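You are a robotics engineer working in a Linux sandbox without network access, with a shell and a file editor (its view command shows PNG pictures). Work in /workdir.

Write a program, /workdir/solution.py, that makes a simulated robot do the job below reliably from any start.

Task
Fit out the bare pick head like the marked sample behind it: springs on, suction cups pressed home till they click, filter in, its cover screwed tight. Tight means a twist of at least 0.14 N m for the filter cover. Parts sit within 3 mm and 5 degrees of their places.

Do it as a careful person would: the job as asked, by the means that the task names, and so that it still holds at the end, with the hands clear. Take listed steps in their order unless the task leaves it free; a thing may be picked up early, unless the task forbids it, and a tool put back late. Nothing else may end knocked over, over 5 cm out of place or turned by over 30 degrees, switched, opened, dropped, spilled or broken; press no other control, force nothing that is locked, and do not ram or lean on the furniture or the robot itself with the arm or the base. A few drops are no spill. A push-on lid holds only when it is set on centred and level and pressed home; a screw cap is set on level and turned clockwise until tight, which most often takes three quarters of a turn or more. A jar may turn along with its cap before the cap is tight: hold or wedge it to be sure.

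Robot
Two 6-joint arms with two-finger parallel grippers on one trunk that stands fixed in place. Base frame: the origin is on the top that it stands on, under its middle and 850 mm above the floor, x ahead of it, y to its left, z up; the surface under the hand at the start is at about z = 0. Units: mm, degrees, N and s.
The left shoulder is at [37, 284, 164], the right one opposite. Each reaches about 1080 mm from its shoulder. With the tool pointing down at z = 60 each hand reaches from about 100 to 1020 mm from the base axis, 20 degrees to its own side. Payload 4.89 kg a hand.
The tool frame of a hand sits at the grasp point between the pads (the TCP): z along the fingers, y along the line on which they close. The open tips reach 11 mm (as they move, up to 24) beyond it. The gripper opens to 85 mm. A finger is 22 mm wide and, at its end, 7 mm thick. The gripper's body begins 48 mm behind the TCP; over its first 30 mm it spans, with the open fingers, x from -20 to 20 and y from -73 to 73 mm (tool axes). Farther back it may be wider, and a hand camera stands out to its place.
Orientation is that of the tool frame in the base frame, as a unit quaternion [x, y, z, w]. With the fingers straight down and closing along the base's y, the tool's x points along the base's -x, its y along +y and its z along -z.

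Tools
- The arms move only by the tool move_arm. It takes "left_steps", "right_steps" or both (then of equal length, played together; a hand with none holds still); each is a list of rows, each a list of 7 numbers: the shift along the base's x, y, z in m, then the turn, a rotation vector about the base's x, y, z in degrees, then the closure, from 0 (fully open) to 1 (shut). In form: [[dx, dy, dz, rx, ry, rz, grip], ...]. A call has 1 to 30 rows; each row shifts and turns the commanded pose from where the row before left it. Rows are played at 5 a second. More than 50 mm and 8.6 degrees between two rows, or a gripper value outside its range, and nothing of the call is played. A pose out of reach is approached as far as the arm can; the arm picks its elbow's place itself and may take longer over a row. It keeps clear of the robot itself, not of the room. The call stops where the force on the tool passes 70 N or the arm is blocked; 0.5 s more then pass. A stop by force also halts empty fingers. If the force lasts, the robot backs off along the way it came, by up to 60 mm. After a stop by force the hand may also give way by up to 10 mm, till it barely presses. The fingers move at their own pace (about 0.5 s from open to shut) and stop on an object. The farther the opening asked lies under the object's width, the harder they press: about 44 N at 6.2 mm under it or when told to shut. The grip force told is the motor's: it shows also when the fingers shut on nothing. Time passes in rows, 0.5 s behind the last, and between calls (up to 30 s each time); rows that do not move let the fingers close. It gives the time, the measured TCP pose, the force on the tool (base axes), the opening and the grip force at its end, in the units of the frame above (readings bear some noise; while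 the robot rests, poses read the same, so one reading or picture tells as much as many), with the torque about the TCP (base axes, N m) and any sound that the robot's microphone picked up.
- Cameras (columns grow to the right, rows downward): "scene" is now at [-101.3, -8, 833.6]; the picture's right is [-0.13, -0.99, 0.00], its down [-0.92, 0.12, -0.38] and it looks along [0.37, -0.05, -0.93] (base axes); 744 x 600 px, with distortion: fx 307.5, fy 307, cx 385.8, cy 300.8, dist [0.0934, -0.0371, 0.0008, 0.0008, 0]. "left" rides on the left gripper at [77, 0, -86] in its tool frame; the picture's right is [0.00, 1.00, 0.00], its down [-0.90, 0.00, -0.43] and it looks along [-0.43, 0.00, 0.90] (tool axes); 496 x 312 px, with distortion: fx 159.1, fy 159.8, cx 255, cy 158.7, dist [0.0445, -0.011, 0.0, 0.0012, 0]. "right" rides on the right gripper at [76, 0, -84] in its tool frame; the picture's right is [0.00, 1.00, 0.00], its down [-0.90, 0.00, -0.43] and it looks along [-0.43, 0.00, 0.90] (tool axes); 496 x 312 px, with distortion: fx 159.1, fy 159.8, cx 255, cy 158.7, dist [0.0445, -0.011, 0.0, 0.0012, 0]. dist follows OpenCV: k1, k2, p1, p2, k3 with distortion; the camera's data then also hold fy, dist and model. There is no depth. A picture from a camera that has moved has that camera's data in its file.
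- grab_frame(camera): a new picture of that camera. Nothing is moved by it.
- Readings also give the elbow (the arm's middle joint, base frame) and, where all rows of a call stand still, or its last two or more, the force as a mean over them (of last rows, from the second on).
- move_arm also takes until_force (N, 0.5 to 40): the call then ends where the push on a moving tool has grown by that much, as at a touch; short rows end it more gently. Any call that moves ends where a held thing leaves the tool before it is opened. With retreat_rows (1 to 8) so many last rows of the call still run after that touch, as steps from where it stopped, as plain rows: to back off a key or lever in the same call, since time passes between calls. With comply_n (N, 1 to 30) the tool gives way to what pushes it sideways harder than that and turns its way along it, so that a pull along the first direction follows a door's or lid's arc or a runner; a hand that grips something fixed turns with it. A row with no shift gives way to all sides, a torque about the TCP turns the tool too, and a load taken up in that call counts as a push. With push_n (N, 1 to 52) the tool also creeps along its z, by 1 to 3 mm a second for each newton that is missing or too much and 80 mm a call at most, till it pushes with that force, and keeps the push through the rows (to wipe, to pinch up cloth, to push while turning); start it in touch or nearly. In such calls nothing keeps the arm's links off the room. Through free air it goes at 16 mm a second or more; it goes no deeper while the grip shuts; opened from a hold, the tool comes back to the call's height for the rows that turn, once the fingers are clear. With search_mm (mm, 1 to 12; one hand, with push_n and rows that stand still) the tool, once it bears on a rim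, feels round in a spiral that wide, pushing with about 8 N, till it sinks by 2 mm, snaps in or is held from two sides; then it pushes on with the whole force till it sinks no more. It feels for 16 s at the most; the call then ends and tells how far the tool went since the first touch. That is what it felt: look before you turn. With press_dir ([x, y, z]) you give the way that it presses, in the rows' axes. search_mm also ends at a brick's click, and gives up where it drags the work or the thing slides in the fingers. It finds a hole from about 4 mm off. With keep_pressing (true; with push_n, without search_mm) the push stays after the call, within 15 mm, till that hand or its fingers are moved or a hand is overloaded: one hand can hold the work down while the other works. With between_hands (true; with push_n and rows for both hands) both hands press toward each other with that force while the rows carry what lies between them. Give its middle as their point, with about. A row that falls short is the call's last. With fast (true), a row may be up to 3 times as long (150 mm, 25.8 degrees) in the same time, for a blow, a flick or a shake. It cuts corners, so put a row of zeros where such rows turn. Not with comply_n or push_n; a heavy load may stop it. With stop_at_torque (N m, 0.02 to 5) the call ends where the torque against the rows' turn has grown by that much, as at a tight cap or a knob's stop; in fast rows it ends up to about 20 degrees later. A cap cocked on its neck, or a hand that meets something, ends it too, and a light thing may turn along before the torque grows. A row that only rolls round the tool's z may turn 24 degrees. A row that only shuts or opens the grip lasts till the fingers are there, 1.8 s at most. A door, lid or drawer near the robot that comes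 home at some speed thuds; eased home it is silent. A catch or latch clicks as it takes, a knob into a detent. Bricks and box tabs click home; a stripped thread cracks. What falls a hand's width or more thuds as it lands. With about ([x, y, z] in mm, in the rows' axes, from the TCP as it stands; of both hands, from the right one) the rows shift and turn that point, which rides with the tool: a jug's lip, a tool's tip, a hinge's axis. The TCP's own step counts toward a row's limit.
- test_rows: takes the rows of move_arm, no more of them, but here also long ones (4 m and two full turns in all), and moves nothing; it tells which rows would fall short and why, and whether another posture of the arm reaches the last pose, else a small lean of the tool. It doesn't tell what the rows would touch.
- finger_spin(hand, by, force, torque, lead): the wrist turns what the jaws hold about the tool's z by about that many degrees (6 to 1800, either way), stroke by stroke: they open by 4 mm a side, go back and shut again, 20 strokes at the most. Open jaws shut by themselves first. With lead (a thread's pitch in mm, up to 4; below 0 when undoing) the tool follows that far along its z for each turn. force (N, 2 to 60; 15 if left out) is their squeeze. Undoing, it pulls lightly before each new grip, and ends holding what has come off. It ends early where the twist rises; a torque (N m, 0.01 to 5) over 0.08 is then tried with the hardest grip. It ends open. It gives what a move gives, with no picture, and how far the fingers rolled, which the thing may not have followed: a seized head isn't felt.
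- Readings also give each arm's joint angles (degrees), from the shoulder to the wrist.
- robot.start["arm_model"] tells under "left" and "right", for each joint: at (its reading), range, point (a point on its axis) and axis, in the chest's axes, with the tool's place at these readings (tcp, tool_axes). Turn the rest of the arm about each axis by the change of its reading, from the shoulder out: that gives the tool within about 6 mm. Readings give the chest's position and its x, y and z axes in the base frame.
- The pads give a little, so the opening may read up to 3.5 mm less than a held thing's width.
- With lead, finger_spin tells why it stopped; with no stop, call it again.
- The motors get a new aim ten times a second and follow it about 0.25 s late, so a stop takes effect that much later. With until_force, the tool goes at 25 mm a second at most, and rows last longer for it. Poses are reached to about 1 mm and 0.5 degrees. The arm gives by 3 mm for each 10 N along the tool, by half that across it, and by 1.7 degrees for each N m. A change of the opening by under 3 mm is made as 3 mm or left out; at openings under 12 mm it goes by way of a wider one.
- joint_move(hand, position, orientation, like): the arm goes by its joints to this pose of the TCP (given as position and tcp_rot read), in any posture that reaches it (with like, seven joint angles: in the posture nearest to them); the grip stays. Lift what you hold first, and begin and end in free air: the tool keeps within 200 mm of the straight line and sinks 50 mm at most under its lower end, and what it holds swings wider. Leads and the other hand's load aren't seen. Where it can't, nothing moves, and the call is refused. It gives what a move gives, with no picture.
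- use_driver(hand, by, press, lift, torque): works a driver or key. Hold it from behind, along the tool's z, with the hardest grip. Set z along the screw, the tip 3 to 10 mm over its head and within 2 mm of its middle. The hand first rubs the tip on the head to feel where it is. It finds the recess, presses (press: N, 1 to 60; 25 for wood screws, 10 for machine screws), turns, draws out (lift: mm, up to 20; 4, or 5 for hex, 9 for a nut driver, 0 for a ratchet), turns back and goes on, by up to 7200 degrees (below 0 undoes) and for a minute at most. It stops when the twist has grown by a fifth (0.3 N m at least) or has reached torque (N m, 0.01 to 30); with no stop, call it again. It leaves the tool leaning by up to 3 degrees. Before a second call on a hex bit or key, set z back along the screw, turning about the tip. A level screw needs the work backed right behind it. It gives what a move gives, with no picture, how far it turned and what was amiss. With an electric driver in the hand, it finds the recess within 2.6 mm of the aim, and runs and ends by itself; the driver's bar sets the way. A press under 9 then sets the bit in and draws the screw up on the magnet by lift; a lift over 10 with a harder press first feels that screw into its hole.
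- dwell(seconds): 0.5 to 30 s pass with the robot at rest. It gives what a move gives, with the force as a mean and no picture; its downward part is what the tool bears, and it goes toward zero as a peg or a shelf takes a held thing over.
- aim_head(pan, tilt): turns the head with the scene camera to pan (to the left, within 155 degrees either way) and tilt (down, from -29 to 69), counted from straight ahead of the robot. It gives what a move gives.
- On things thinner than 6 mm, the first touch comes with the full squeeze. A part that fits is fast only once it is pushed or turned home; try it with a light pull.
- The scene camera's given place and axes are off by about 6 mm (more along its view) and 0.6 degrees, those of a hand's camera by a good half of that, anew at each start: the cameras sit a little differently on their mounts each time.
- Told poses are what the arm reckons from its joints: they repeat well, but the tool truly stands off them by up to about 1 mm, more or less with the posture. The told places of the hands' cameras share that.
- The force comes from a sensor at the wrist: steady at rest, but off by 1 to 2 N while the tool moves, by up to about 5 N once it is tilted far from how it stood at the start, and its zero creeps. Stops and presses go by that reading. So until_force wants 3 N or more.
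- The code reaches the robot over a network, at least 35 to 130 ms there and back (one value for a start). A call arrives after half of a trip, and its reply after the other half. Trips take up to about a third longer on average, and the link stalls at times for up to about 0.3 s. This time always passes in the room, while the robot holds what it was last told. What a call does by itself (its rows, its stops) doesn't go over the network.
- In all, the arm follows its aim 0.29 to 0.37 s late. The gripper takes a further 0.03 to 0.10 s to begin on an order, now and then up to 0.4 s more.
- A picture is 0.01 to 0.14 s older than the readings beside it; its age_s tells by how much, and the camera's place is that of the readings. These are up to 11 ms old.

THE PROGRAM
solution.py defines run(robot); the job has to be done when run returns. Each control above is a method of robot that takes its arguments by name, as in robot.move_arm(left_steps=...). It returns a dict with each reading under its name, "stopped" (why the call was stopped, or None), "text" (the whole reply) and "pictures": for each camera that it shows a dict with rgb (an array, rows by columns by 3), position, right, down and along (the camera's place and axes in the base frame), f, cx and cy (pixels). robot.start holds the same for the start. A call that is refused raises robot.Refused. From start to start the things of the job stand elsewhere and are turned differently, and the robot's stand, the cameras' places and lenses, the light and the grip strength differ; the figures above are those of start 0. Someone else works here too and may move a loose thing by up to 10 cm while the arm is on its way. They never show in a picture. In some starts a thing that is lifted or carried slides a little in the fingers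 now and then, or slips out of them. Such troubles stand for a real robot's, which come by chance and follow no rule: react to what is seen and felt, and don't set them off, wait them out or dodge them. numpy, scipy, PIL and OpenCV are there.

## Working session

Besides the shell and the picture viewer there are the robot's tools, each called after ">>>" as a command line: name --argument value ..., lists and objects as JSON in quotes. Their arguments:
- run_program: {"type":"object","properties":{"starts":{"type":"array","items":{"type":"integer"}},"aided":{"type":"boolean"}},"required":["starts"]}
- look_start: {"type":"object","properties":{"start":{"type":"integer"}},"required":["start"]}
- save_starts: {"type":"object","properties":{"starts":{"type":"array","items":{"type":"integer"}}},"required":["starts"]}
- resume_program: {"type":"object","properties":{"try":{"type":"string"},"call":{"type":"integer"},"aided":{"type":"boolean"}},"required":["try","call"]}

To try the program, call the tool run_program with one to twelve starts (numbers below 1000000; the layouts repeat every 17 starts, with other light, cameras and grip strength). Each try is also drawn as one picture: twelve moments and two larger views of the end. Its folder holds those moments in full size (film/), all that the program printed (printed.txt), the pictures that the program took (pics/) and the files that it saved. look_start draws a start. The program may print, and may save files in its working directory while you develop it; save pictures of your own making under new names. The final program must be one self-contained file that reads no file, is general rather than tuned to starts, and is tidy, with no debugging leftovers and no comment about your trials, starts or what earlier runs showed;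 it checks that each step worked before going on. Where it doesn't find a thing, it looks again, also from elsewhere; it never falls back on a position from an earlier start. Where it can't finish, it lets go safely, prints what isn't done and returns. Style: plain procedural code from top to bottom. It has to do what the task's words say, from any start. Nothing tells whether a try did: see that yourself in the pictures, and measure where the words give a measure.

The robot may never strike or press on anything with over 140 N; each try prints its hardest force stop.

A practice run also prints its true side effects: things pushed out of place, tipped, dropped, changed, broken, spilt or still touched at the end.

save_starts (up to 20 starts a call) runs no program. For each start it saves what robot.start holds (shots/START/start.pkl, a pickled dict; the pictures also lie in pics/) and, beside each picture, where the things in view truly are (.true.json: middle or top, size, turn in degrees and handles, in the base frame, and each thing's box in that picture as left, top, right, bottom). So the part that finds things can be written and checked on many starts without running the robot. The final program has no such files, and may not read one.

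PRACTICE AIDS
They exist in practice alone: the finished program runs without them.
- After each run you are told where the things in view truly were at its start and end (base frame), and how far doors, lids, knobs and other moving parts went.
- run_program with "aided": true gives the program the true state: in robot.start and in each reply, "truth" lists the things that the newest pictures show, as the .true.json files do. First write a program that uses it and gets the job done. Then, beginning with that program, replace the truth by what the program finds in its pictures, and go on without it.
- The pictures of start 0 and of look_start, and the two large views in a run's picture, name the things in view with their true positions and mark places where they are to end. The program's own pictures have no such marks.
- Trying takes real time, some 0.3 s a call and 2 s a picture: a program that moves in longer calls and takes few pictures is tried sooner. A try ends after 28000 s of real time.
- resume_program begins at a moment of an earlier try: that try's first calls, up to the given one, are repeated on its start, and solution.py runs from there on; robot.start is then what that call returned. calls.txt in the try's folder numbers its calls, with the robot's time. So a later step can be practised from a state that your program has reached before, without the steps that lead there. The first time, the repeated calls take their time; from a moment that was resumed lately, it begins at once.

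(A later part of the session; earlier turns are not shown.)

>>> run_program --starts '[70,72,73,74,75,76,77,78,79,80,81,82]' --aided true

```text
start 70: the program ran to its end; ended at 760 s after 456 calls; force stops 0; side effects: none; picture: runs/030_start70/film.png
truly, at the start (base frame, mm): spindle spring middle [202.0, 248.0, 23.0], turned -91.0 degrees; spindle spring middle [204.0, 169.0, 23.0], turned 138.0 degrees; spindle spring middle [123.0, 49.0, 15.0], turned 18.0 degrees; filter cartridge middle [341.0, -47.0, 13.0], turned 27.0 degrees; suction cup middle [149.0, -114.0, 10.0], turned 137.0 degrees; suction cup middle [120.0, -193.0, 10.0], turned -127.0 degrees; suction cup middle [196.0, -287.0, 10.0], turned -79.0 degrees; filter cover middle [334.0, -191.0, 19.0], turned -156.0 degrees; main switch middle [528.0, -295.0, 66.0], turned to 90.0 degrees (shut 0.0, open 90.0); start button middle [462.0, -295.0, 62.0], slid to -0.0 (shut 0.0, open 4.0); speed dial middle [528.0, -375.0, 66.0], turned to 0.0 degrees (shut -60.0, open 60.0); stop button middle [462.0, -375.0, 62.0], slid to -0.0 (shut 0.0, open 4.0); direction switch middle [528.0, -455.0, 66.0], turned to 45.0 degrees (shut -45.0, open 45.0); zero button middle [462.0, -455.0, 62.0], slid to -0.0 (shut 0.0, open 4.0); tarnished contact middle [438.0, -189.0, 5.0], turned 86.0 degrees; tarnished contact middle [430.0, -157.0, 5.0], turned -90.0 degrees
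truly, at the end (base frame, mm): spindle spring middle [274.0, 26.0, 43.0], turned -148.0 degrees; spindle spring middle [275.0, 78.0, 43.0], turned 108.0 degrees; spindle spring middle [274.0, -26.0, 43.0], turned 67.0 degrees; filter cartridge middle [274.0, -78.0, 48.0], turned 58.0 degrees; suction cup middle [275.0, 78.0, 68.0], turned 137.0 degrees; suction cup middle [275.0, 26.0, 68.0], turned -106.0 degrees; suction cup middle [275.0, -26.0, 68.0], turned -47.0 degrees; filter cover middle [275.0, -78.0, 48.0], turned -117.0 degrees; emergency stop middle [460.0, -560.0, 78.0], slid to 0.0 (shut 0.0, open 8.0); parts scale tare button middle [394.0, -995.0, 19.0], slid to -0.0 (shut 0.0, open 2.0)
truly, parts that move: main switch turns from 0 (shut) to 90 (open) degrees: 90 at the start, 90 to 90 on the way, 90 at the end; start button slides from 0 (shut) to 4 (open) mm: -0 at the start, -0 to -0 on the way, -0 at the end; speed dial turns from -60 (shut) to 60 (open) degrees: 0 at the start, 0 to 0 on the way, 0 at the end; stop button slides from 0 (shut) to 4 (open) mm: -0 at the start, -0 to -0 on the way, -0 at the end; direction switch turns from -45 (shut) to 45 (open) degrees: 45 at the start, 45 to 45 on the way, 45 at the end; zero button slides from 0 (shut) to 4 (open) mm: -0 at the start, -0 to -0 on the way, -0 at the end; emergency stop slides from 0 (shut) to 8 (open) mm: 0 at the start, 0 to 0 on the way, 0 at the end; hood lamp switch turns from 0 (shut) to 90 (open) degrees: 90 at the start, 90 to 90 on the way, 90 at the end
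the cup does not go on; trying again

start 72: the program ran to its end; ended at 561 s after 357 calls; force stops 0; side effects: none; picture: runs/030_start72/film.png
truly, at the start (base frame, mm): spindle spring middle [239.0, 260.0, 23.0], turned -114.0 degrees; spindle spring middle [217.0, 204.0, 23.0], turned -105.0 degrees; spindle spring middle [203.0, 177.0, 23.0], turned -114.0 degrees; filter cartridge middle [314.0, 189.0, 13.0], turned -94.0 degrees; suction cup middle [186.0, -106.0, 10.0], turned -123.0 degrees; suction cup middle [236.0, -235.0, 10.0], turned -96.0 degrees; suction cup middle [199.0, -247.0, 10.0], turned 103.0 degrees; filter cover middle [271.0, -189.0, 19.0], turned 171.0 degrees; main switch middle [528.0, -295.0, 66.0], turned to 90.0 degrees (shut 0.0, open 90.0); start button middle [462.0, -295.0, 62.0], slid to -0.0 (shut 0.0, open 4.0); yellow rework tray middle [450.0, -140.0, 14.0], turned -90.0 degrees; tarnished contact middle [465.0, -125.0, 5.0], turned 80.0 degrees; tarnished contact middle [438.0, -189.0, 5.0], turned 86.0 degrees; tarnished contact middle [430.0, -157.0, 5.0], turned -90.0 degrees; tarnished contact middle [465.0, -91.0, 5.0], turned -95.0 degrees; speed dial middle [528.0, -375.0, 66.0], turned to 0.0 degrees (shut -60.0, open 60.0)
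truly, at the end (base frame, mm): spindle spring middle [275.0, 26.0, 43.0], turned -161.0 degrees; spindle spring middle [275.0, -26.0, 43.0], turned -149.0 degrees; spindle spring middle [275.0, 77.0, 43.0], turned 156.0 degrees; filter cartridge middle [275.0, -78.0, 48.0], turned -139.0 degrees; suction cup middle [275.0, 78.0, 68.0], turned -121.0 degrees; suction cup middle [275.0, 26.0, 68.0], turned -64.0 degrees; suction cup middle [275.0, -26.0, 68.0], turned 147.0 degrees; filter cover middle [275.0, -78.0, 47.0], turned -155.0 degrees; emergency stop middle [460.0, -560.0, 78.0], slid to 0.0 (shut 0.0, open 8.0); parts scale tare button middle [394.0, -995.0, 19.0], slid to -0.0 (shut 0.0, open 2.0)
truly, parts that move: main switch turns from 0 (shut) to 90 (open) degrees: 90 at the start, 90 to 90 on the way, 90 at the end; start button slides from 0 (shut) to 4 (open) mm: -0 at the start, -0 to -0 on the way, -0 at the end; speed dial turns from -60 (shut) to 60 (open) degrees: 0 at the start, 0 to 0 on the way, 0 at the end; emergency stop slides from 0 (shut) to 8 (open) mm: 0 at the start, 0 to 0 on the way, 0 at the end; stop button slides from 0 (shut) to 4 (open) mm: -0 at the start, -0 to -0 on the way, -0 at the end; zero button slides from 0 (shut) to 4 (open) mm: -0 at the start, -0 to -0 on the way, -0 at the end; direction switch turns from -45 (shut) to 45 (open) degrees: 45 at the start, 45 to 45 on the way, 45 at the end; hood lamp switch turns from 0 (shut) to 90 (open) degrees: 90 at the start, 90 to 90 on the way, 90 at the end

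start 73: the program ran to its end; ended at 763 s after 512 calls; force stops 0; side effects: none; picture: runs/030_start73/film.png
truly, at the start (base frame, mm): spindle spring middle [331.0, 257.0, 23.0], turned -96.0 degrees; spindle spring middle [309.0, 227.0, 23.0], turned -78.0 degrees; spindle spring middle [233.0, 150.0, 15.0], turned -71.0 degrees; filter cartridge middle [150.0, 7.0, 13.0], turned 173.0 degrees; suction cup middle [207.0, -198.0, 10.0], turned -53.0 degrees; suction cup middle [279.0, -241.0, 10.0], turned -82.0 degrees; suction cup middle [262.0, -163.0, 10.0], turned 55.0 degrees; filter cover middle [186.0, -121.0, 19.0], turned -106.0 degrees; main switch middle [528.0, -295.0, 66.0], turned to 90.0 degrees (shut 0.0, open 90.0); start button middle [462.0, -295.0, 62.0], slid to -0.0 (shut 0.0, open 4.0); speed dial middle [528.0, -375.0, 66.0], turned to 0.0 degrees (shut -60.0, open 60.0); stop button middle [462.0, -375.0, 62.0], slid to -0.0 (shut 0.0, open 4.0); yellow rework tray middle [450.0, -140.0, 14.0], turned -90.0 degrees; tarnished contact middle [438.0, -189.0, 5.0], turned 86.0 degrees; tarnished contact middle [465.0, -125.0, 5.0], turned 80.0 degrees; tarnished contact middle [430.0, -157.0, 5.0], turned -90.0 degrees
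truly, at the end (base frame, mm): spindle spring middle [275.0, -26.0, 43.0], turned -113.0 degrees; filter cartridge middle [274.0, -79.0, 48.0], turned 173.0 degrees; suction cup middle [275.0, 26.0, 68.0], turned -35.0 degrees; suction cup middle [275.0, 78.0, 68.0], turned -58.0 degrees; suction cup middle [275.0, -26.0, 68.0], turned 83.0 degrees; filter cover middle [275.0, -78.0, 47.0], turned -105.0 degrees; emergency stop middle [460.0, -560.0, 78.0], slid to 0.0 (shut 0.0, open 8.0); parts scale tare button middle [394.0, -995.0, 19.0], slid to -0.0 (shut 0.0, open 2.0)
truly, parts that move: main switch turns from 0 (shut) to 90 (open) degrees: 90 at the start, 90 to 90 on the way, 90 at the end; start button slides from 0 (shut) to 4 (open) mm: -0 at the start, -0 to -0 on the way, -0 at the end; speed dial turns from -60 (shut) to 60 (open) degrees: 0 at the start, 0 to 0 on the way, 0 at the end; stop button slides from 0 (shut) to 4 (open) mm: -0 at the start, -0 to -0 on the way, -0 at the end; emergency stop slides from 0 (shut) to 8 (open) mm: 0 at the start, 0 to 0 on the way, 0 at the end; zero button slides from 0 (shut) to 4 (open) mm: -0 at the start, -0 to -0 on the way, -0 at the end; direction switch turns from -45 (shut) to 45 (open) degrees: 45 at the start, 45 to 45 on the way, 45 at the end; hood lamp switch turns from 0 (shut) to 90 (open) degrees: 90 at the start, 90 to 90 on the way, 90 at the end
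the left hand did not get where it was sent (stopped in row 8 (left hand): the held thing left the tool; the commanded pose is now the measured one); trying again
the left hand did not get where it was sent (stopped in row 3 (left hand): the held thing left the tool; the commanded pose is now the measured one); trying again

start 74: the program ran to its end; ended at 583 s after 353 calls; force stops 0; side effects: none; picture: runs/030_start74/film.png
truly, at the start (base frame, mm): spindle spring middle [138.0, 228.0, 23.0], turned -13.0 degrees; spindle spring middle [172.0, 211.0, 23.0], turned -66.0 degrees; filter cartridge middle [311.0, 3.0, 13.0], turned -19.0 degrees; suction cup middle [138.0, 3.0, 10.0], turned -81.0 degrees; suction cup middle [103.0, -154.0, 10.0], turned -123.0 degrees; suction cup middle [197.0, -271.0, 10.0], turned -85.0 degrees; filter cover middle [264.0, -214.0, 19.0], turned -107.0 degrees; tarnished contact middle [415.0, -41.0, 5.0], turned -95.0 degrees; tarnished contact middle [415.0, -75.0, 5.0], turned 80.0 degrees; copper contact middle [450.0, 438.0, 5.0], turned -95.0 degrees; copper contact middle [450.0, 471.0, 5.0], turned 81.0 degrees; copper contact middle [450.0, 404.0, 5.0], turned 81.0 degrees; blue parts tray middle [420.0, 455.0, 14.0], turned -90.0 degrees; copper contact middle [450.0, 505.0, 5.0], turned -90.0 degrees; copper contact middle [420.0, 439.0, 5.0], turned -81.0 degrees; yellow rework tray middle [400.0, -90.0, 14.0], turned -90.0 degrees
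truly, at the end (base frame, mm): spindle spring middle [225.0, 23.0, 43.0], turned -9.0 degrees; filter cartridge middle [224.0, -29.0, 48.0], turned -48.0 degrees; suction cup middle [225.0, 128.0, 68.0], turned -49.0 degrees; suction cup middle [225.0, 76.0, 68.0], turned -137.0 degrees; suction cup middle [225.0, 24.0, 68.0], turned -55.0 degrees; filter cover middle [225.0, -28.0, 47.0], turned -76.0 degrees; parts scale tare button middle [344.0, -945.0, 19.0], slid to -0.0 (shut 0.0, open 2.0); parts scale middle [430.0, -890.0, 9.0], turned -90.0 degrees; emergency stop middle [410.0, -510.0, 78.0], slid to 0.0 (shut 0.0, open 8.0); steel parts dish middle [210.0, -1090.0, 21.0], turned -90.0 degrees
truly, parts that move: start button slides from 0 (shut) to 4 (open) mm: -0 at the start, -0 to -0 on the way, -0 at the end; main switch turns from 0 (shut) to 90 (open) degrees: 90 at the start, 90 to 90 on the way, 90 at the end; stop button slides from 0 (shut) to 4 (open) mm: -0 at the start, -0 to -0 on the way, -0 at the end; speed dial turns from -60 (shut) to 60 (open) degrees: 0 at the start, 0 to 0 on the way, 0 at the end; direction switch turns from -45 (shut) to 45 (open) degrees: 45 at the start, 45 to 45 on the way, 45 at the end; zero button slides from 0 (shut) to 4 (open) mm: -0 at the start, -0 to -0 on the way, -0 at the end; emergency stop slides from 0 (shut) to 8 (open) mm: 0 at the start, 0 to 0 on the way, 0 at the end; hood lamp switch turns from 0 (shut) to 90 (open) degrees: 90 at the start, 90 to 90 on the way, 90 at the end

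start 75: the program ran to its end; ended at 635 s after 403 calls; force stops 0; side effects: none; picture: runs/030_start75/film.png
truly, at the start (base frame, mm): spindle spring middle [252.0, 354.0, 15.0], turned 110.0 degrees; spindle spring middle [295.0, 236.0, 23.0], turned -74.0 degrees; spindle spring middle [316.0, 151.0, 7.0], turned 16.0 degrees; filter cartridge middle [183.0, 227.0, 13.0], turned 169.0 degrees; suction cup middle [159.0, -126.0, 10.0], turned -59.0 degrees; suction cup middle [259.0, -260.0, 10.0], turned 42.0 degrees; suction cup middle [89.0, -263.0, 10.0], turned -85.0 degrees; filter cover middle [332.0, -207.0, 19.0], turned -99.0 degrees; main switch middle [528.0, -295.0, 66.0], turned to 90.0 degrees (shut 0.0, open 90.0); start button middle [462.0, -295.0, 62.0], slid to -0.0 (shut 0.0, open 4.0); tarnished contact middle [465.0, -125.0, 5.0], turned 80.0 degrees; yellow rework tray middle [450.0, -140.0, 14.0], turned -90.0 degrees; tarnished contact middle [465.0, -91.0, 5.0], turned -95.0 degrees; copper contact middle [500.0, 354.0, 5.0], turned 81.0 degrees; copper contact middle [470.0, 354.0, 5.0], turned 97.0 degrees; copper contact middle [500.0, 388.0, 5.0], turned -95.0 degrees
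truly, at the end (base frame, mm): spindle spring middle [275.0, 26.0, 43.0], turned 34.0 degrees; spindle spring middle [275.0, 77.0, 43.0], turned -120.0 degrees; spindle spring middle [275.0, -27.0, 43.0], turned 47.0 degrees; filter cartridge middle [275.0, -78.0, 48.0], turned 138.0 degrees; suction cup middle [275.0, -26.0, 68.0], turned -45.0 degrees; suction cup middle [275.0, 26.0, 68.0], turned 88.0 degrees; suction cup middle [275.0, 78.0, 68.0], turned -88.0 degrees; filter cover middle [275.0, -78.0, 48.0], turned -61.0 degrees; emergency stop middle [460.0, -560.0, 78.0], slid to 0.0 (shut 0.0, open 8.0); parts scale tare button middle [394.0, -995.0, 19.0], slid to -0.0 (shut 0.0, open 2.0)
truly, parts that move: main switch turns from 0 (shut) to 90 (open) degrees: 90 at the start, 90 to 90 on the way, 90 at the end; start button slides from 0 (shut) to 4 (open) mm: -0 at the start, -0 to -0 on the way, -0 at the end; emergency stop slides from 0 (shut) to 8 (open) mm: 0 at the start, 0 to 0 on the way, 0 at the end; stop button slides from 0 (shut) to 4 (open) mm: -0 at the start, -0 to -0 on the way, -0 at the end; speed dial turns from -60 (shut) to 60 (open) degrees: 0 at the start, 0 to 0 on the way, 0 at the end; zero button slides from 0 (shut) to 4 (open) mm: -0 at the start, -0 to -0 on the way, -0 at the end; direction switch turns from -45 (shut) to 45 (open) degrees: 45 at the start, 45 to 45 on the way, 45 at the end; hood lamp switch turns from 0 (shut) to 90 (open) degrees: 90 at the start, 90 to 90 on the way, 90 at the end
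the fingers met something on the way to the spring; trying again

start 76: the program ran to its end; ended at 551 s after 341 calls; force stops 0; side effects: none; picture: runs/030_start76/film.png
truly, at the start (base frame, mm): spindle spring middle [192.0, 263.0, 15.0], turned 158.0 degrees; spindle spring middle [179.0, 153.0, 23.0], turned -74.0 degrees; spindle spring middle [184.0, 101.0, 23.0], turned 10.0 degrees; filter cartridge middle [266.0, 317.0, 13.0], turned -126.0 degrees; suction cup middle [306.0, -218.0, 10.0], turned -68.0 degrees; suction cup middle [97.0, -180.0, 10.0], turned -72.0 degrees; suction cup middle [240.0, -239.0, 10.0], turned -101.0 degrees; filter cover middle [166.0, -189.0, 19.0], turned 68.0 degrees; speed dial middle [528.0, -375.0, 66.0], turned to 0.0 degrees (shut -60.0, open 60.0); main switch middle [528.0, -295.0, 66.0], turned to 90.0 degrees (shut 0.0, open 90.0); direction switch middle [528.0, -455.0, 66.0], turned to 45.0 degrees (shut -45.0, open 45.0); stop button middle [462.0, -375.0, 62.0], slid to -0.0 (shut 0.0, open 4.0); start button middle [462.0, -295.0, 62.0], slid to -0.0 (shut 0.0, open 4.0); zero button middle [462.0, -455.0, 62.0], slid to -0.0 (shut 0.0, open 4.0); hood lamp switch middle [528.0, -560.0, 66.0], turned to 90.0 degrees (shut 0.0, open 90.0); emergency stop middle [460.0, -560.0, 78.0], slid to 0.0 (shut 0.0, open 8.0)
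truly, at the end (base frame, mm): spindle spring middle [274.0, -26.0, 43.0], turned -111.0 degrees; filter cartridge middle [274.0, -78.0, 48.0], turned 173.0 degrees; suction cup middle [275.0, 78.0, 68.0], turned -36.0 degrees; suction cup middle [275.0, 26.0, 68.0], turned -58.0 degrees; suction cup middle [275.0, -26.0, 68.0], turned -54.0 degrees; filter cover middle [275.0, -78.0, 48.0], turned 90.0 degrees; emergency stop middle [460.0, -560.0, 78.0], slid to 0.0 (shut 0.0, open 8.0); parts scale tare button middle [394.0, -995.0, 19.0], slid to -0.0 (shut 0.0, open 2.0)
truly, parts that move: speed dial turns from -60 (shut) to 60 (open) degrees: 0 at the start, 0 to 0 on the way, 0 at the end; main switch turns from 0 (shut) to 90 (open) degrees: 90 at the start, 90 to 90 on the way, 90 at the end; direction switch turns from -45 (shut) to 45 (open) degrees: 45 at the start, 45 to 45 on the way, 45 at the end; stop button slides from 0 (shut) to 4 (open) mm: -0 at the start, -0 to -0 on the way, -0 at the end; start button slides from 0 (shut) to 4 (open) mm: -0 at the start, -0 to -0 on the way, -0 at the end; zero button slides from 0 (shut) to 4 (open) mm: -0 at the start, -0 to -0 on the way, -0 at the end; hood lamp switch turns from 0 (shut) to 90 (open) degrees: 90 at the start, 90 to 90 on the way, 90 at the end; emergency stop slides from 0 (shut) to 8 (open) mm: 0 at the start, 0 to 0 on the way, 0 at the end

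start 77: the program ran to its end; ended at 639 s after 407 calls; force stops 0; side effects: none; picture: runs/030_start77/film.png
truly, at the start (base frame, mm): spindle spring middle [303.0, 339.0, 23.0], turned -21.0 degrees; spindle spring middle [311.0, 292.0, 23.0], turned -104.0 degrees; spindle spring middle [299.0, 248.0, 23.0], turned -104.0 degrees; filter cartridge middle [154.0, 132.0, 13.0], turned -140.0 degrees; suction cup middle [179.0, -7.0, 10.0], turned -94.0 degrees; suction cup middle [191.0, -197.0, 10.0], turned -68.0 degrees; suction cup middle [190.0, -115.0, 10.0], turned -111.0 degrees; filter cover middle [283.0, -167.0, 19.0], turned -100.0 degrees; copper contact middle [500.0, 505.0, 5.0], turned -90.0 degrees; copper contact middle [500.0, 471.0, 5.0], turned 81.0 degrees; copper contact middle [470.0, 506.0, 5.0], turned -80.0 degrees; copper contact middle [500.0, 438.0, 5.0], turned -95.0 degrees; copper contact middle [470.0, 471.0, 5.0], turned 85.0 degrees; blue parts tray middle [470.0, 455.0, 14.0], turned -90.0 degrees; copper contact middle [470.0, 439.0, 5.0], turned -81.0 degrees; copper contact middle [440.0, 503.0, 5.0], turned -84.0 degrees
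truly, at the end (base frame, mm): spindle spring middle [275.0, 24.0, 43.0], turned -165.0 degrees; filter cartridge middle [275.0, -28.0, 48.0], turned -141.0 degrees; suction cup middle [275.0, 76.0, 68.0], turned -110.0 degrees; suction cup middle [275.0, 128.0, 68.0], turned -42.0 degrees; suction cup middle [275.0, 24.0, 68.0], turned -99.0 degrees; filter cover middle [275.0, -28.0, 48.0], turned -80.0 degrees; parts scale tare button middle [394.0, -945.0, 19.0], slid to -0.0 (shut 0.0, open 2.0); parts scale middle [480.0, -890.0, 9.0], turned -90.0 degrees
truly, parts that move: start button slides from 0 (shut) to 4 (open) mm: -0 at the start, -0 to -0 on the way, -0 at the end; main switch turns from 0 (shut) to 90 (open) degrees: 90 at the start, 90 to 90 on the way, 90 at the end; stop button slides from 0 (shut) to 4 (open) mm: -0 at the start, -0 to -0 on the way, -0 at the end; speed dial turns from -60 (shut) to 60 (open) degrees: 0 at the start, 0 to 0 on the way, 0 at the end; zero button slides from 0 (shut) to 4 (open) mm: -0 at the start, -0 to -0 on the way, -0 at the end; direction switch turns from -45 (shut) to 45 (open) degrees: 45 at the start, 45 to 45 on the way, 45 at the end; emergency stop slides from 0 (shut) to 8 (open) mm: 0 at the start, 0 to 0 on the way, 0 at the end; hood lamp switch turns from 0 (shut) to 90 (open) degrees: 90 at the start, 90 to 90 on the way, 90 at the end
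the filter is no longer where it was; trying again

start 78: the program ran to its end; ended at 697 s after 464 calls; force stops 0; side effects: none; picture: runs/030_start78/film.png
truly, at the start (base frame, mm): spindle spring middle [203.0, 246.0, 15.0], turned -108.0 degrees; spindle spring middle [290.0, 269.0, 23.0], turned -90.0 degrees; spindle spring middle [289.0, 224.0, 23.0], turned -90.0 degrees; filter cartridge middle [51.0, 109.0, 13.0], turned 48.0 degrees; suction cup middle [348.0, -201.0, 10.0], turned -104.0 degrees; suction cup middle [91.0, -106.0, 10.0], turned 2.0 degrees; suction cup middle [271.0, -241.0, 10.0], turned -127.0 degrees; filter cover middle [352.0, -147.0, 19.0], turned -65.0 degrees; main switch middle [528.0, -295.0, 66.0], turned to 90.0 degrees (shut 0.0, open 90.0); start button middle [462.0, -295.0, 62.0], slid to -0.0 (shut 0.0, open 4.0); speed dial middle [528.0, -375.0, 66.0], turned to 0.0 degrees (shut -60.0, open 60.0); stop button middle [462.0, -375.0, 62.0], slid to -0.0 (shut 0.0, open 4.0); copper contact middle [500.0, 354.0, 5.0], turned 81.0 degrees; copper contact middle [500.0, 388.0, 5.0], turned -95.0 degrees; copper contact middle [470.0, 354.0, 5.0], turned 97.0 degrees; copper contact middle [500.0, 421.0, 5.0], turned 81.0 degrees
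truly, at the end (base frame, mm): spindle spring middle [275.0, -26.0, 43.0], turned -18.0 degrees; spindle spring middle [275.0, 26.0, 43.0], turned -150.0 degrees; spindle spring middle [275.0, 78.0, 43.0], turned -133.0 degrees; filter cartridge middle [275.0, -79.0, 48.0], turned 2.0 degrees; suction cup middle [275.0, 26.0, 68.0], turned -135.0 degrees; suction cup middle [275.0, -26.0, 68.0], turned -86.0 degrees; suction cup middle [275.0, 78.0, 68.0], turned -94.0 degrees; filter cover middle [275.0, -78.0, 48.0], turned -27.0 degrees; emergency stop middle [460.0, -560.0, 78.0], slid to 0.0 (shut 0.0, open 8.0); parts scale tare button middle [394.0, -995.0, 19.0], slid to -0.0 (shut 0.0, open 2.0)
truly, parts that move: main switch turns from 0 (shut) to 90 (open) degrees: 90 at the start, 90 to 90 on the way, 90 at the end; start button slides from 0 (shut) to 4 (open) mm: -0 at the start, -0 to -0 on the way, -0 at the end; speed dial turns from -60 (shut) to 60 (open) degrees: 0 at the start, 0 to 0 on the way, 0 at the end; stop button slides from 0 (shut) to 4 (open) mm: -0 at the start, -0 to -0 on the way, -0 at the end; emergency stop slides from 0 (shut) to 8 (open) mm: 0 at the start, 0 to 0 on the way, 0 at the end; zero button slides from 0 (shut) to 4 (open) mm: -0 at the start, -0 to -0 on the way, -0 at the end; direction switch turns from -45 (shut) to 45 (open) degrees: 45 at the start, 45 to 45 on the way, 45 at the end; hood lamp switch turns from 0 (shut) to 90 (open) degrees: 90 at the start, 90 to 90 on the way, 90 at the end

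start 79: the program ran to its end; ended at 578 s after 363 calls; force stops 0; side effects: none; picture: runs/030_start79/film.png
truly, at the start (base frame, mm): spindle spring middle [239.0, 421.0, 7.0], turned 28.0 degrees; spindle spring middle [271.0, 335.0, 23.0], turned -60.0 degrees; spindle spring middle [294.0, 296.0, 23.0], turned -60.0 degrees; filter cartridge middle [83.0, 265.0, 13.0], turned 22.0 degrees; suction cup middle [197.0, 33.0, 10.0], turned -53.0 degrees; suction cup middle [334.0, -179.0, 10.0], turned -81.0 degrees; suction cup middle [93.0, -142.0, 10.0], turned 44.0 degrees; filter cover middle [292.0, -114.0, 19.0], turned -112.0 degrees; tarnished contact middle [465.0, 9.0, 5.0], turned -95.0 degrees; tarnished contact middle [465.0, -25.0, 5.0], turned 80.0 degrees; yellow rework tray middle [450.0, -40.0, 14.0], turned -90.0 degrees; tarnished contact middle [430.0, -57.0, 5.0], turned -90.0 degrees; tarnished contact middle [438.0, -89.0, 5.0], turned 86.0 degrees; start button middle [462.0, -195.0, 62.0], slid to -0.0 (shut 0.0, open 4.0); main switch middle [528.0, -195.0, 66.0], turned to 90.0 degrees (shut 0.0, open 90.0); copper contact middle [675.0, 31.0, 7.0], turned -91.0 degrees
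truly, at the end (base frame, mm): spindle spring middle [276.0, 73.0, 43.0], turned -159.0 degrees; spindle spring middle [275.0, 125.0, 43.0], turned -149.0 degrees; spindle spring middle [275.0, 178.0, 43.0], turned -133.0 degrees; filter cartridge middle [275.0, 21.0, 48.0], turned 22.0 degrees; suction cup middle [275.0, 74.0, 68.0], turned -81.0 degrees; suction cup middle [275.0, 126.0, 68.0], turned -38.0 degrees; suction cup middle [275.0, 178.0, 68.0], turned -45.0 degrees; filter cover middle [275.0, 22.0, 47.0], turned -93.0 degrees; parts scale tare button middle [394.0, -895.0, 19.0], slid to -0.0 (shut 0.0, open 2.0); steel parts dish middle [260.0, -1040.0, 21.0], turned -90.0 degrees; parts scale middle [480.0, -840.0, 9.0], turned -90.0 degrees
truly, parts that move: start button slides from 0 (shut) to 4 (open) mm: -0 at the start, -0 to -0 on the way, -0 at the end; main switch turns from 0 (shut) to 90 (open) degrees: 90 at the start, 90 to 90 on the way, 90 at the end; stop button slides from 0 (shut) to 4 (open) mm: -0 at the start, -0 to -0 on the way, -0 at the end; speed dial turns from -60 (shut) to 60 (open) degrees: 0 at the start, 0 to 0 on the way, 0 at the end; zero button slides from 0 (shut) to 4 (open) mm: -0 at the start, -0 to -0 on the way, -0 at the end; emergency stop slides from 0 (shut) to 8 (open) mm: 0 at the start, 0 to 0 on the way, 0 at the end; direction switch turns from -45 (shut) to 45 (open) degrees: 45 at the start, 45 to 45 on the way, 45 at the end; hood lamp switch turns from 0 (shut) to 90 (open) degrees: 90 at the start, 90 to 90 on the way, 90 at the end

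start 80: the program ran to its end; ended at 521 s after 309 calls; force stops 0; side effects: none; picture: runs/030_start80/film.png
truly, at the start (base frame, mm): spindle spring middle [277.0, 655.0, 15.0], turned -159.0 degrees; spindle spring middle [269.0, 541.0, 23.0], turned -82.0 degrees; spindle spring middle [338.0, 392.0, 15.0], turned 104.0 degrees; filter cartridge middle [123.0, 685.0, 13.0], turned -32.0 degrees; suction cup middle [354.0, 229.0, 10.0], turned -175.0 degrees; suction cup middle [364.0, 120.0, 10.0], turned -115.0 degrees; suction cup middle [110.0, 4.0, 10.0], turned 95.0 degrees; filter cover middle [362.0, 45.0, 19.0], turned -145.0 degrees; start button middle [462.0, 5.0, 62.0], slid to -0.0 (shut 0.0, open 4.0); main switch middle [528.0, 5.0, 66.0], turned to 90.0 degrees (shut 0.0, open 90.0); stop button middle [462.0, -75.0, 62.0], slid to -0.0 (shut 0.0, open 4.0); speed dial middle [528.0, -75.0, 66.0], turned to 0.0 degrees (shut -60.0, open 60.0); tarnished contact middle [438.0, 111.0, 5.0], turned 86.0 degrees; tarnished contact middle [430.0, 143.0, 5.0], turned -90.0 degrees; yellow rework tray middle [450.0, 160.0, 14.0], turned -90.0 degrees; zero button middle [462.0, -155.0, 62.0], slid to -0.0 (shut 0.0, open 4.0)
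truly, at the end (base frame, mm): spindle spring middle [275.0, 326.0, 43.0], turned -174.0 degrees; spindle spring middle [276.0, 378.0, 43.0], turned -82.0 degrees; spindle spring middle [275.0, 273.0, 43.0], turned 13.0 degrees; filter cartridge middle [275.0, 222.0, 48.0], turned 162.0 degrees; suction cup middle [275.0, 274.0, 68.0], turned 137.0 degrees; suction cup middle [275.0, 326.0, 68.0], turned -86.0 degrees; suction cup middle [275.0, 378.0, 68.0], turned -53.0 degrees; filter cover middle [275.0, 222.0, 47.0], turned -157.0 degrees; steel parts dish middle [260.0, -840.0, 21.0], turned -90.0 degrees; parts scale tare button middle [394.0, -695.0, 19.0], slid to -0.0 (shut 0.0, open 2.0); peg board middle [269.0, 541.0, 9.0], turned -82.0 degrees
truly, parts that move: start button slides from 0 (shut) to 4 (open) mm: -0 at the start, -0 to -0 on the way, -0 at the end; main switch turns from 0 (shut) to 90 (open) degrees: 90 at the start, 90 to 90 on the way, 90 at the end; stop button slides from 0 (shut) to 4 (open) mm: -0 at the start, -0 to -0 on the way, -0 at the end; speed dial turns from -60 (shut) to 60 (open) degrees: 0 at the start, 0 to 0 on the way, 0 at the end; zero button slides from 0 (shut) to 4 (open) mm: -0 at the start, -0 to -0 on the way, -0 at the end; emergency stop slides from 0 (shut) to 8 (open) mm: 0 at the start, 0 to 0 on the way, 0 at the end; direction switch turns from -45 (shut) to 45 (open) degrees: 45 at the start, 45 to 45 on the way, 45 at the end; hood lamp switch turns from 0 (shut) to 90 (open) degrees: 90 at the start, 90 to 90 on the way, 90 at the end

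start 81: the program ran to its end; ended at 644 s after 428 calls; force stops 0; side effects: none; picture: runs/030_start81/film.png
truly, at the start (base frame, mm): spindle spring middle [83.0, 246.0, 23.0], turned -54.0 degrees; spindle spring middle [121.0, 222.0, 23.0], turned 21.0 degrees; spindle spring middle [149.0, 157.0, 23.0], turned 46.0 degrees; filter cartridge middle [243.0, 254.0, 13.0], turned 32.0 degrees; suction cup middle [151.0, -6.0, 10.0], turned -87.0 degrees; suction cup middle [99.0, -58.0, 10.0], turned -81.0 degrees; suction cup middle [128.0, -220.0, 10.0], turned 144.0 degrees; filter cover middle [340.0, -44.0, 19.0], turned 48.0 degrees; main switch middle [528.0, -195.0, 66.0], turned to 90.0 degrees (shut 0.0, open 90.0); tarnished contact middle [465.0, -25.0, 5.0], turned 80.0 degrees; tarnished contact middle [465.0, 9.0, 5.0], turned -95.0 degrees; start button middle [462.0, -195.0, 62.0], slid to -0.0 (shut 0.0, open 4.0); yellow rework tray middle [450.0, -40.0, 14.0], turned -90.0 degrees; copper contact middle [675.0, 31.0, 7.0], turned -91.0 degrees; tarnished contact middle [430.0, -57.0, 5.0], turned -90.0 degrees; tarnished contact middle [438.0, -89.0, 5.0], turned 86.0 degrees
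truly, at the end (base frame, mm): spindle spring middle [275.0, 74.0, 43.0], turned 79.0 degrees; spindle spring middle [275.0, 126.0, 43.0], turned -8.0 degrees; spindle spring middle [275.0, 179.0, 43.0], turned 31.0 degrees; filter cartridge middle [275.0, 22.0, 48.0], turned 17.0 degrees; suction cup middle [275.0, 178.0, 68.0], turned -87.0 degrees; suction cup middle [275.0, 126.0, 68.0], turned -159.0 degrees; suction cup middle [275.0, 74.0, 68.0], turned 112.0 degrees; filter cover middle [275.0, 22.0, 48.0], turned 98.0 degrees; parts scale tare button middle [394.0, -895.0, 19.0], slid to -0.0 (shut 0.0, open 2.0); steel parts dish middle [260.0, -1040.0, 21.0], turned -90.0 degrees; parts scale middle [480.0, -840.0, 9.0], turned -90.0 degrees
truly, parts that move: main switch turns from 0 (shut) to 90 (open) degrees: 90 at the start, 90 to 90 on the way, 90 at the end; start button slides from 0 (shut) to 4 (open) mm: -0 at the start, -0 to -0 on the way, -0 at the end; parts scale tare button slides from 0 (shut) to 2 (open) mm: -0 at the start, -0 to -0 on the way, -0 at the end; stop button slides from 0 (shut) to 4 (open) mm: -0 at the start, -0 to -0 on the way, -0 at the end; speed dial turns from -60 (shut) to 60 (open) degrees: 0 at the start, 0 to 0 on the way, 0 at the end; zero button slides from 0 (shut) to 4 (open) mm: -0 at the start, -0 to -0 on the way, -0 at the end; emergency stop slides from 0 (shut) to 8 (open) mm: 0 at the start, 0 to 0 on the way, 0 at the end; direction switch turns from -45 (shut) to 45 (open) degrees: 45 at the start, 45 to 45 on the way, 45 at the end
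the cup is not in the fingers; trying again

start 82: the program ran to its end; ended at 852 s after 578 calls; force stops 0; side effects: none; picture: runs/030_start82/film.png
truly, at the start (base frame, mm): spindle spring middle [172.0, 270.0, 23.0], turned -123.0 degrees; spindle spring middle [148.0, 232.0, 23.0], turned -123.0 degrees; spindle spring middle [166.0, 90.0, 15.0], turned -158.0 degrees; filter cartridge middle [193.0, 44.0, 13.0], turned 63.0 degrees; suction cup middle [135.0, -126.0, 10.0], turned -115.0 degrees; suction cup middle [125.0, -192.0, 10.0], turned -119.0 degrees; suction cup middle [248.0, -331.0, 10.0], turned -106.0 degrees; filter cover middle [304.0, -260.0, 19.0], turned 117.0 degrees; main switch middle [528.0, -295.0, 66.0], turned to 90.0 degrees (shut 0.0, open 90.0); start button middle [462.0, -295.0, 62.0], slid to -0.0 (shut 0.0, open 4.0); speed dial middle [528.0, -375.0, 66.0], turned to 0.0 degrees (shut -60.0, open 60.0); stop button middle [462.0, -375.0, 62.0], slid to -0.0 (shut 0.0, open 4.0); direction switch middle [528.0, -455.0, 66.0], turned to 45.0 degrees (shut -45.0, open 45.0); black plastic tray middle [731.0, 50.0, 11.0], turned -91.0 degrees; zero button middle [462.0, -455.0, 62.0], slid to -0.0 (shut 0.0, open 4.0); copper contact middle [675.0, -69.0, 7.0], turned -91.0 degrees
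truly, at the end (base frame, mm): spindle spring middle [275.0, -26.0, 43.0], turned -122.0 degrees; filter cartridge middle [275.0, -78.0, 48.0], turned 47.0 degrees; suction cup middle [275.0, 26.0, 68.0], turned -119.0 degrees; suction cup middle [275.0, -26.0, 68.0], turned -155.0 degrees; suction cup middle [275.0, 78.0, 68.0], turned -60.0 degrees; filter cover middle [275.0, -78.0, 48.0], turned 168.0 degrees; emergency stop middle [460.0, -560.0, 78.0], slid to 0.0 (shut 0.0, open 8.0); parts scale tare button middle [394.0, -995.0, 19.0], slid to -0.0 (shut 0.0, open 2.0)
truly, parts that move: main switch turns from 0 (shut) to 90 (open) degrees: 90 at the start, 90 to 90 on the way, 90 at the end; start button slides from 0 (shut) to 4 (open) mm: -0 at the start, -0 to -0 on the way, -0 at the end; speed dial turns from -60 (shut) to 60 (open) degrees: 0 at the start, 0 to 0 on the way, 0 at the end; stop button slides from 0 (shut) to 4 (open) mm: -0 at the start, -0 to -0 on the way, -0 at the end; direction switch turns from -45 (shut) to 45 (open) degrees: 45 at the start, 45 to 45 on the way, 45 at the end; zero button slides from 0 (shut) to 4 (open) mm: -0 at the start, -0 to -0 on the way, -0 at the end; emergency stop slides from 0 (shut) to 8 (open) mm: 0 at the start, 0 to 0 on the way, 0 at the end; hood lamp switch turns from 0 (shut) to 90 (open) degrees: 90 at the start, 90 to 90 on the way, 90 at the end
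the left hand did not get where it was sent (stopped in row 10 (left hand): the held thing left the tool; the commanded pose is now the measured one); trying again
the cup is not in the fingers; trying again
no cup is to be seen within reach; trying again
```

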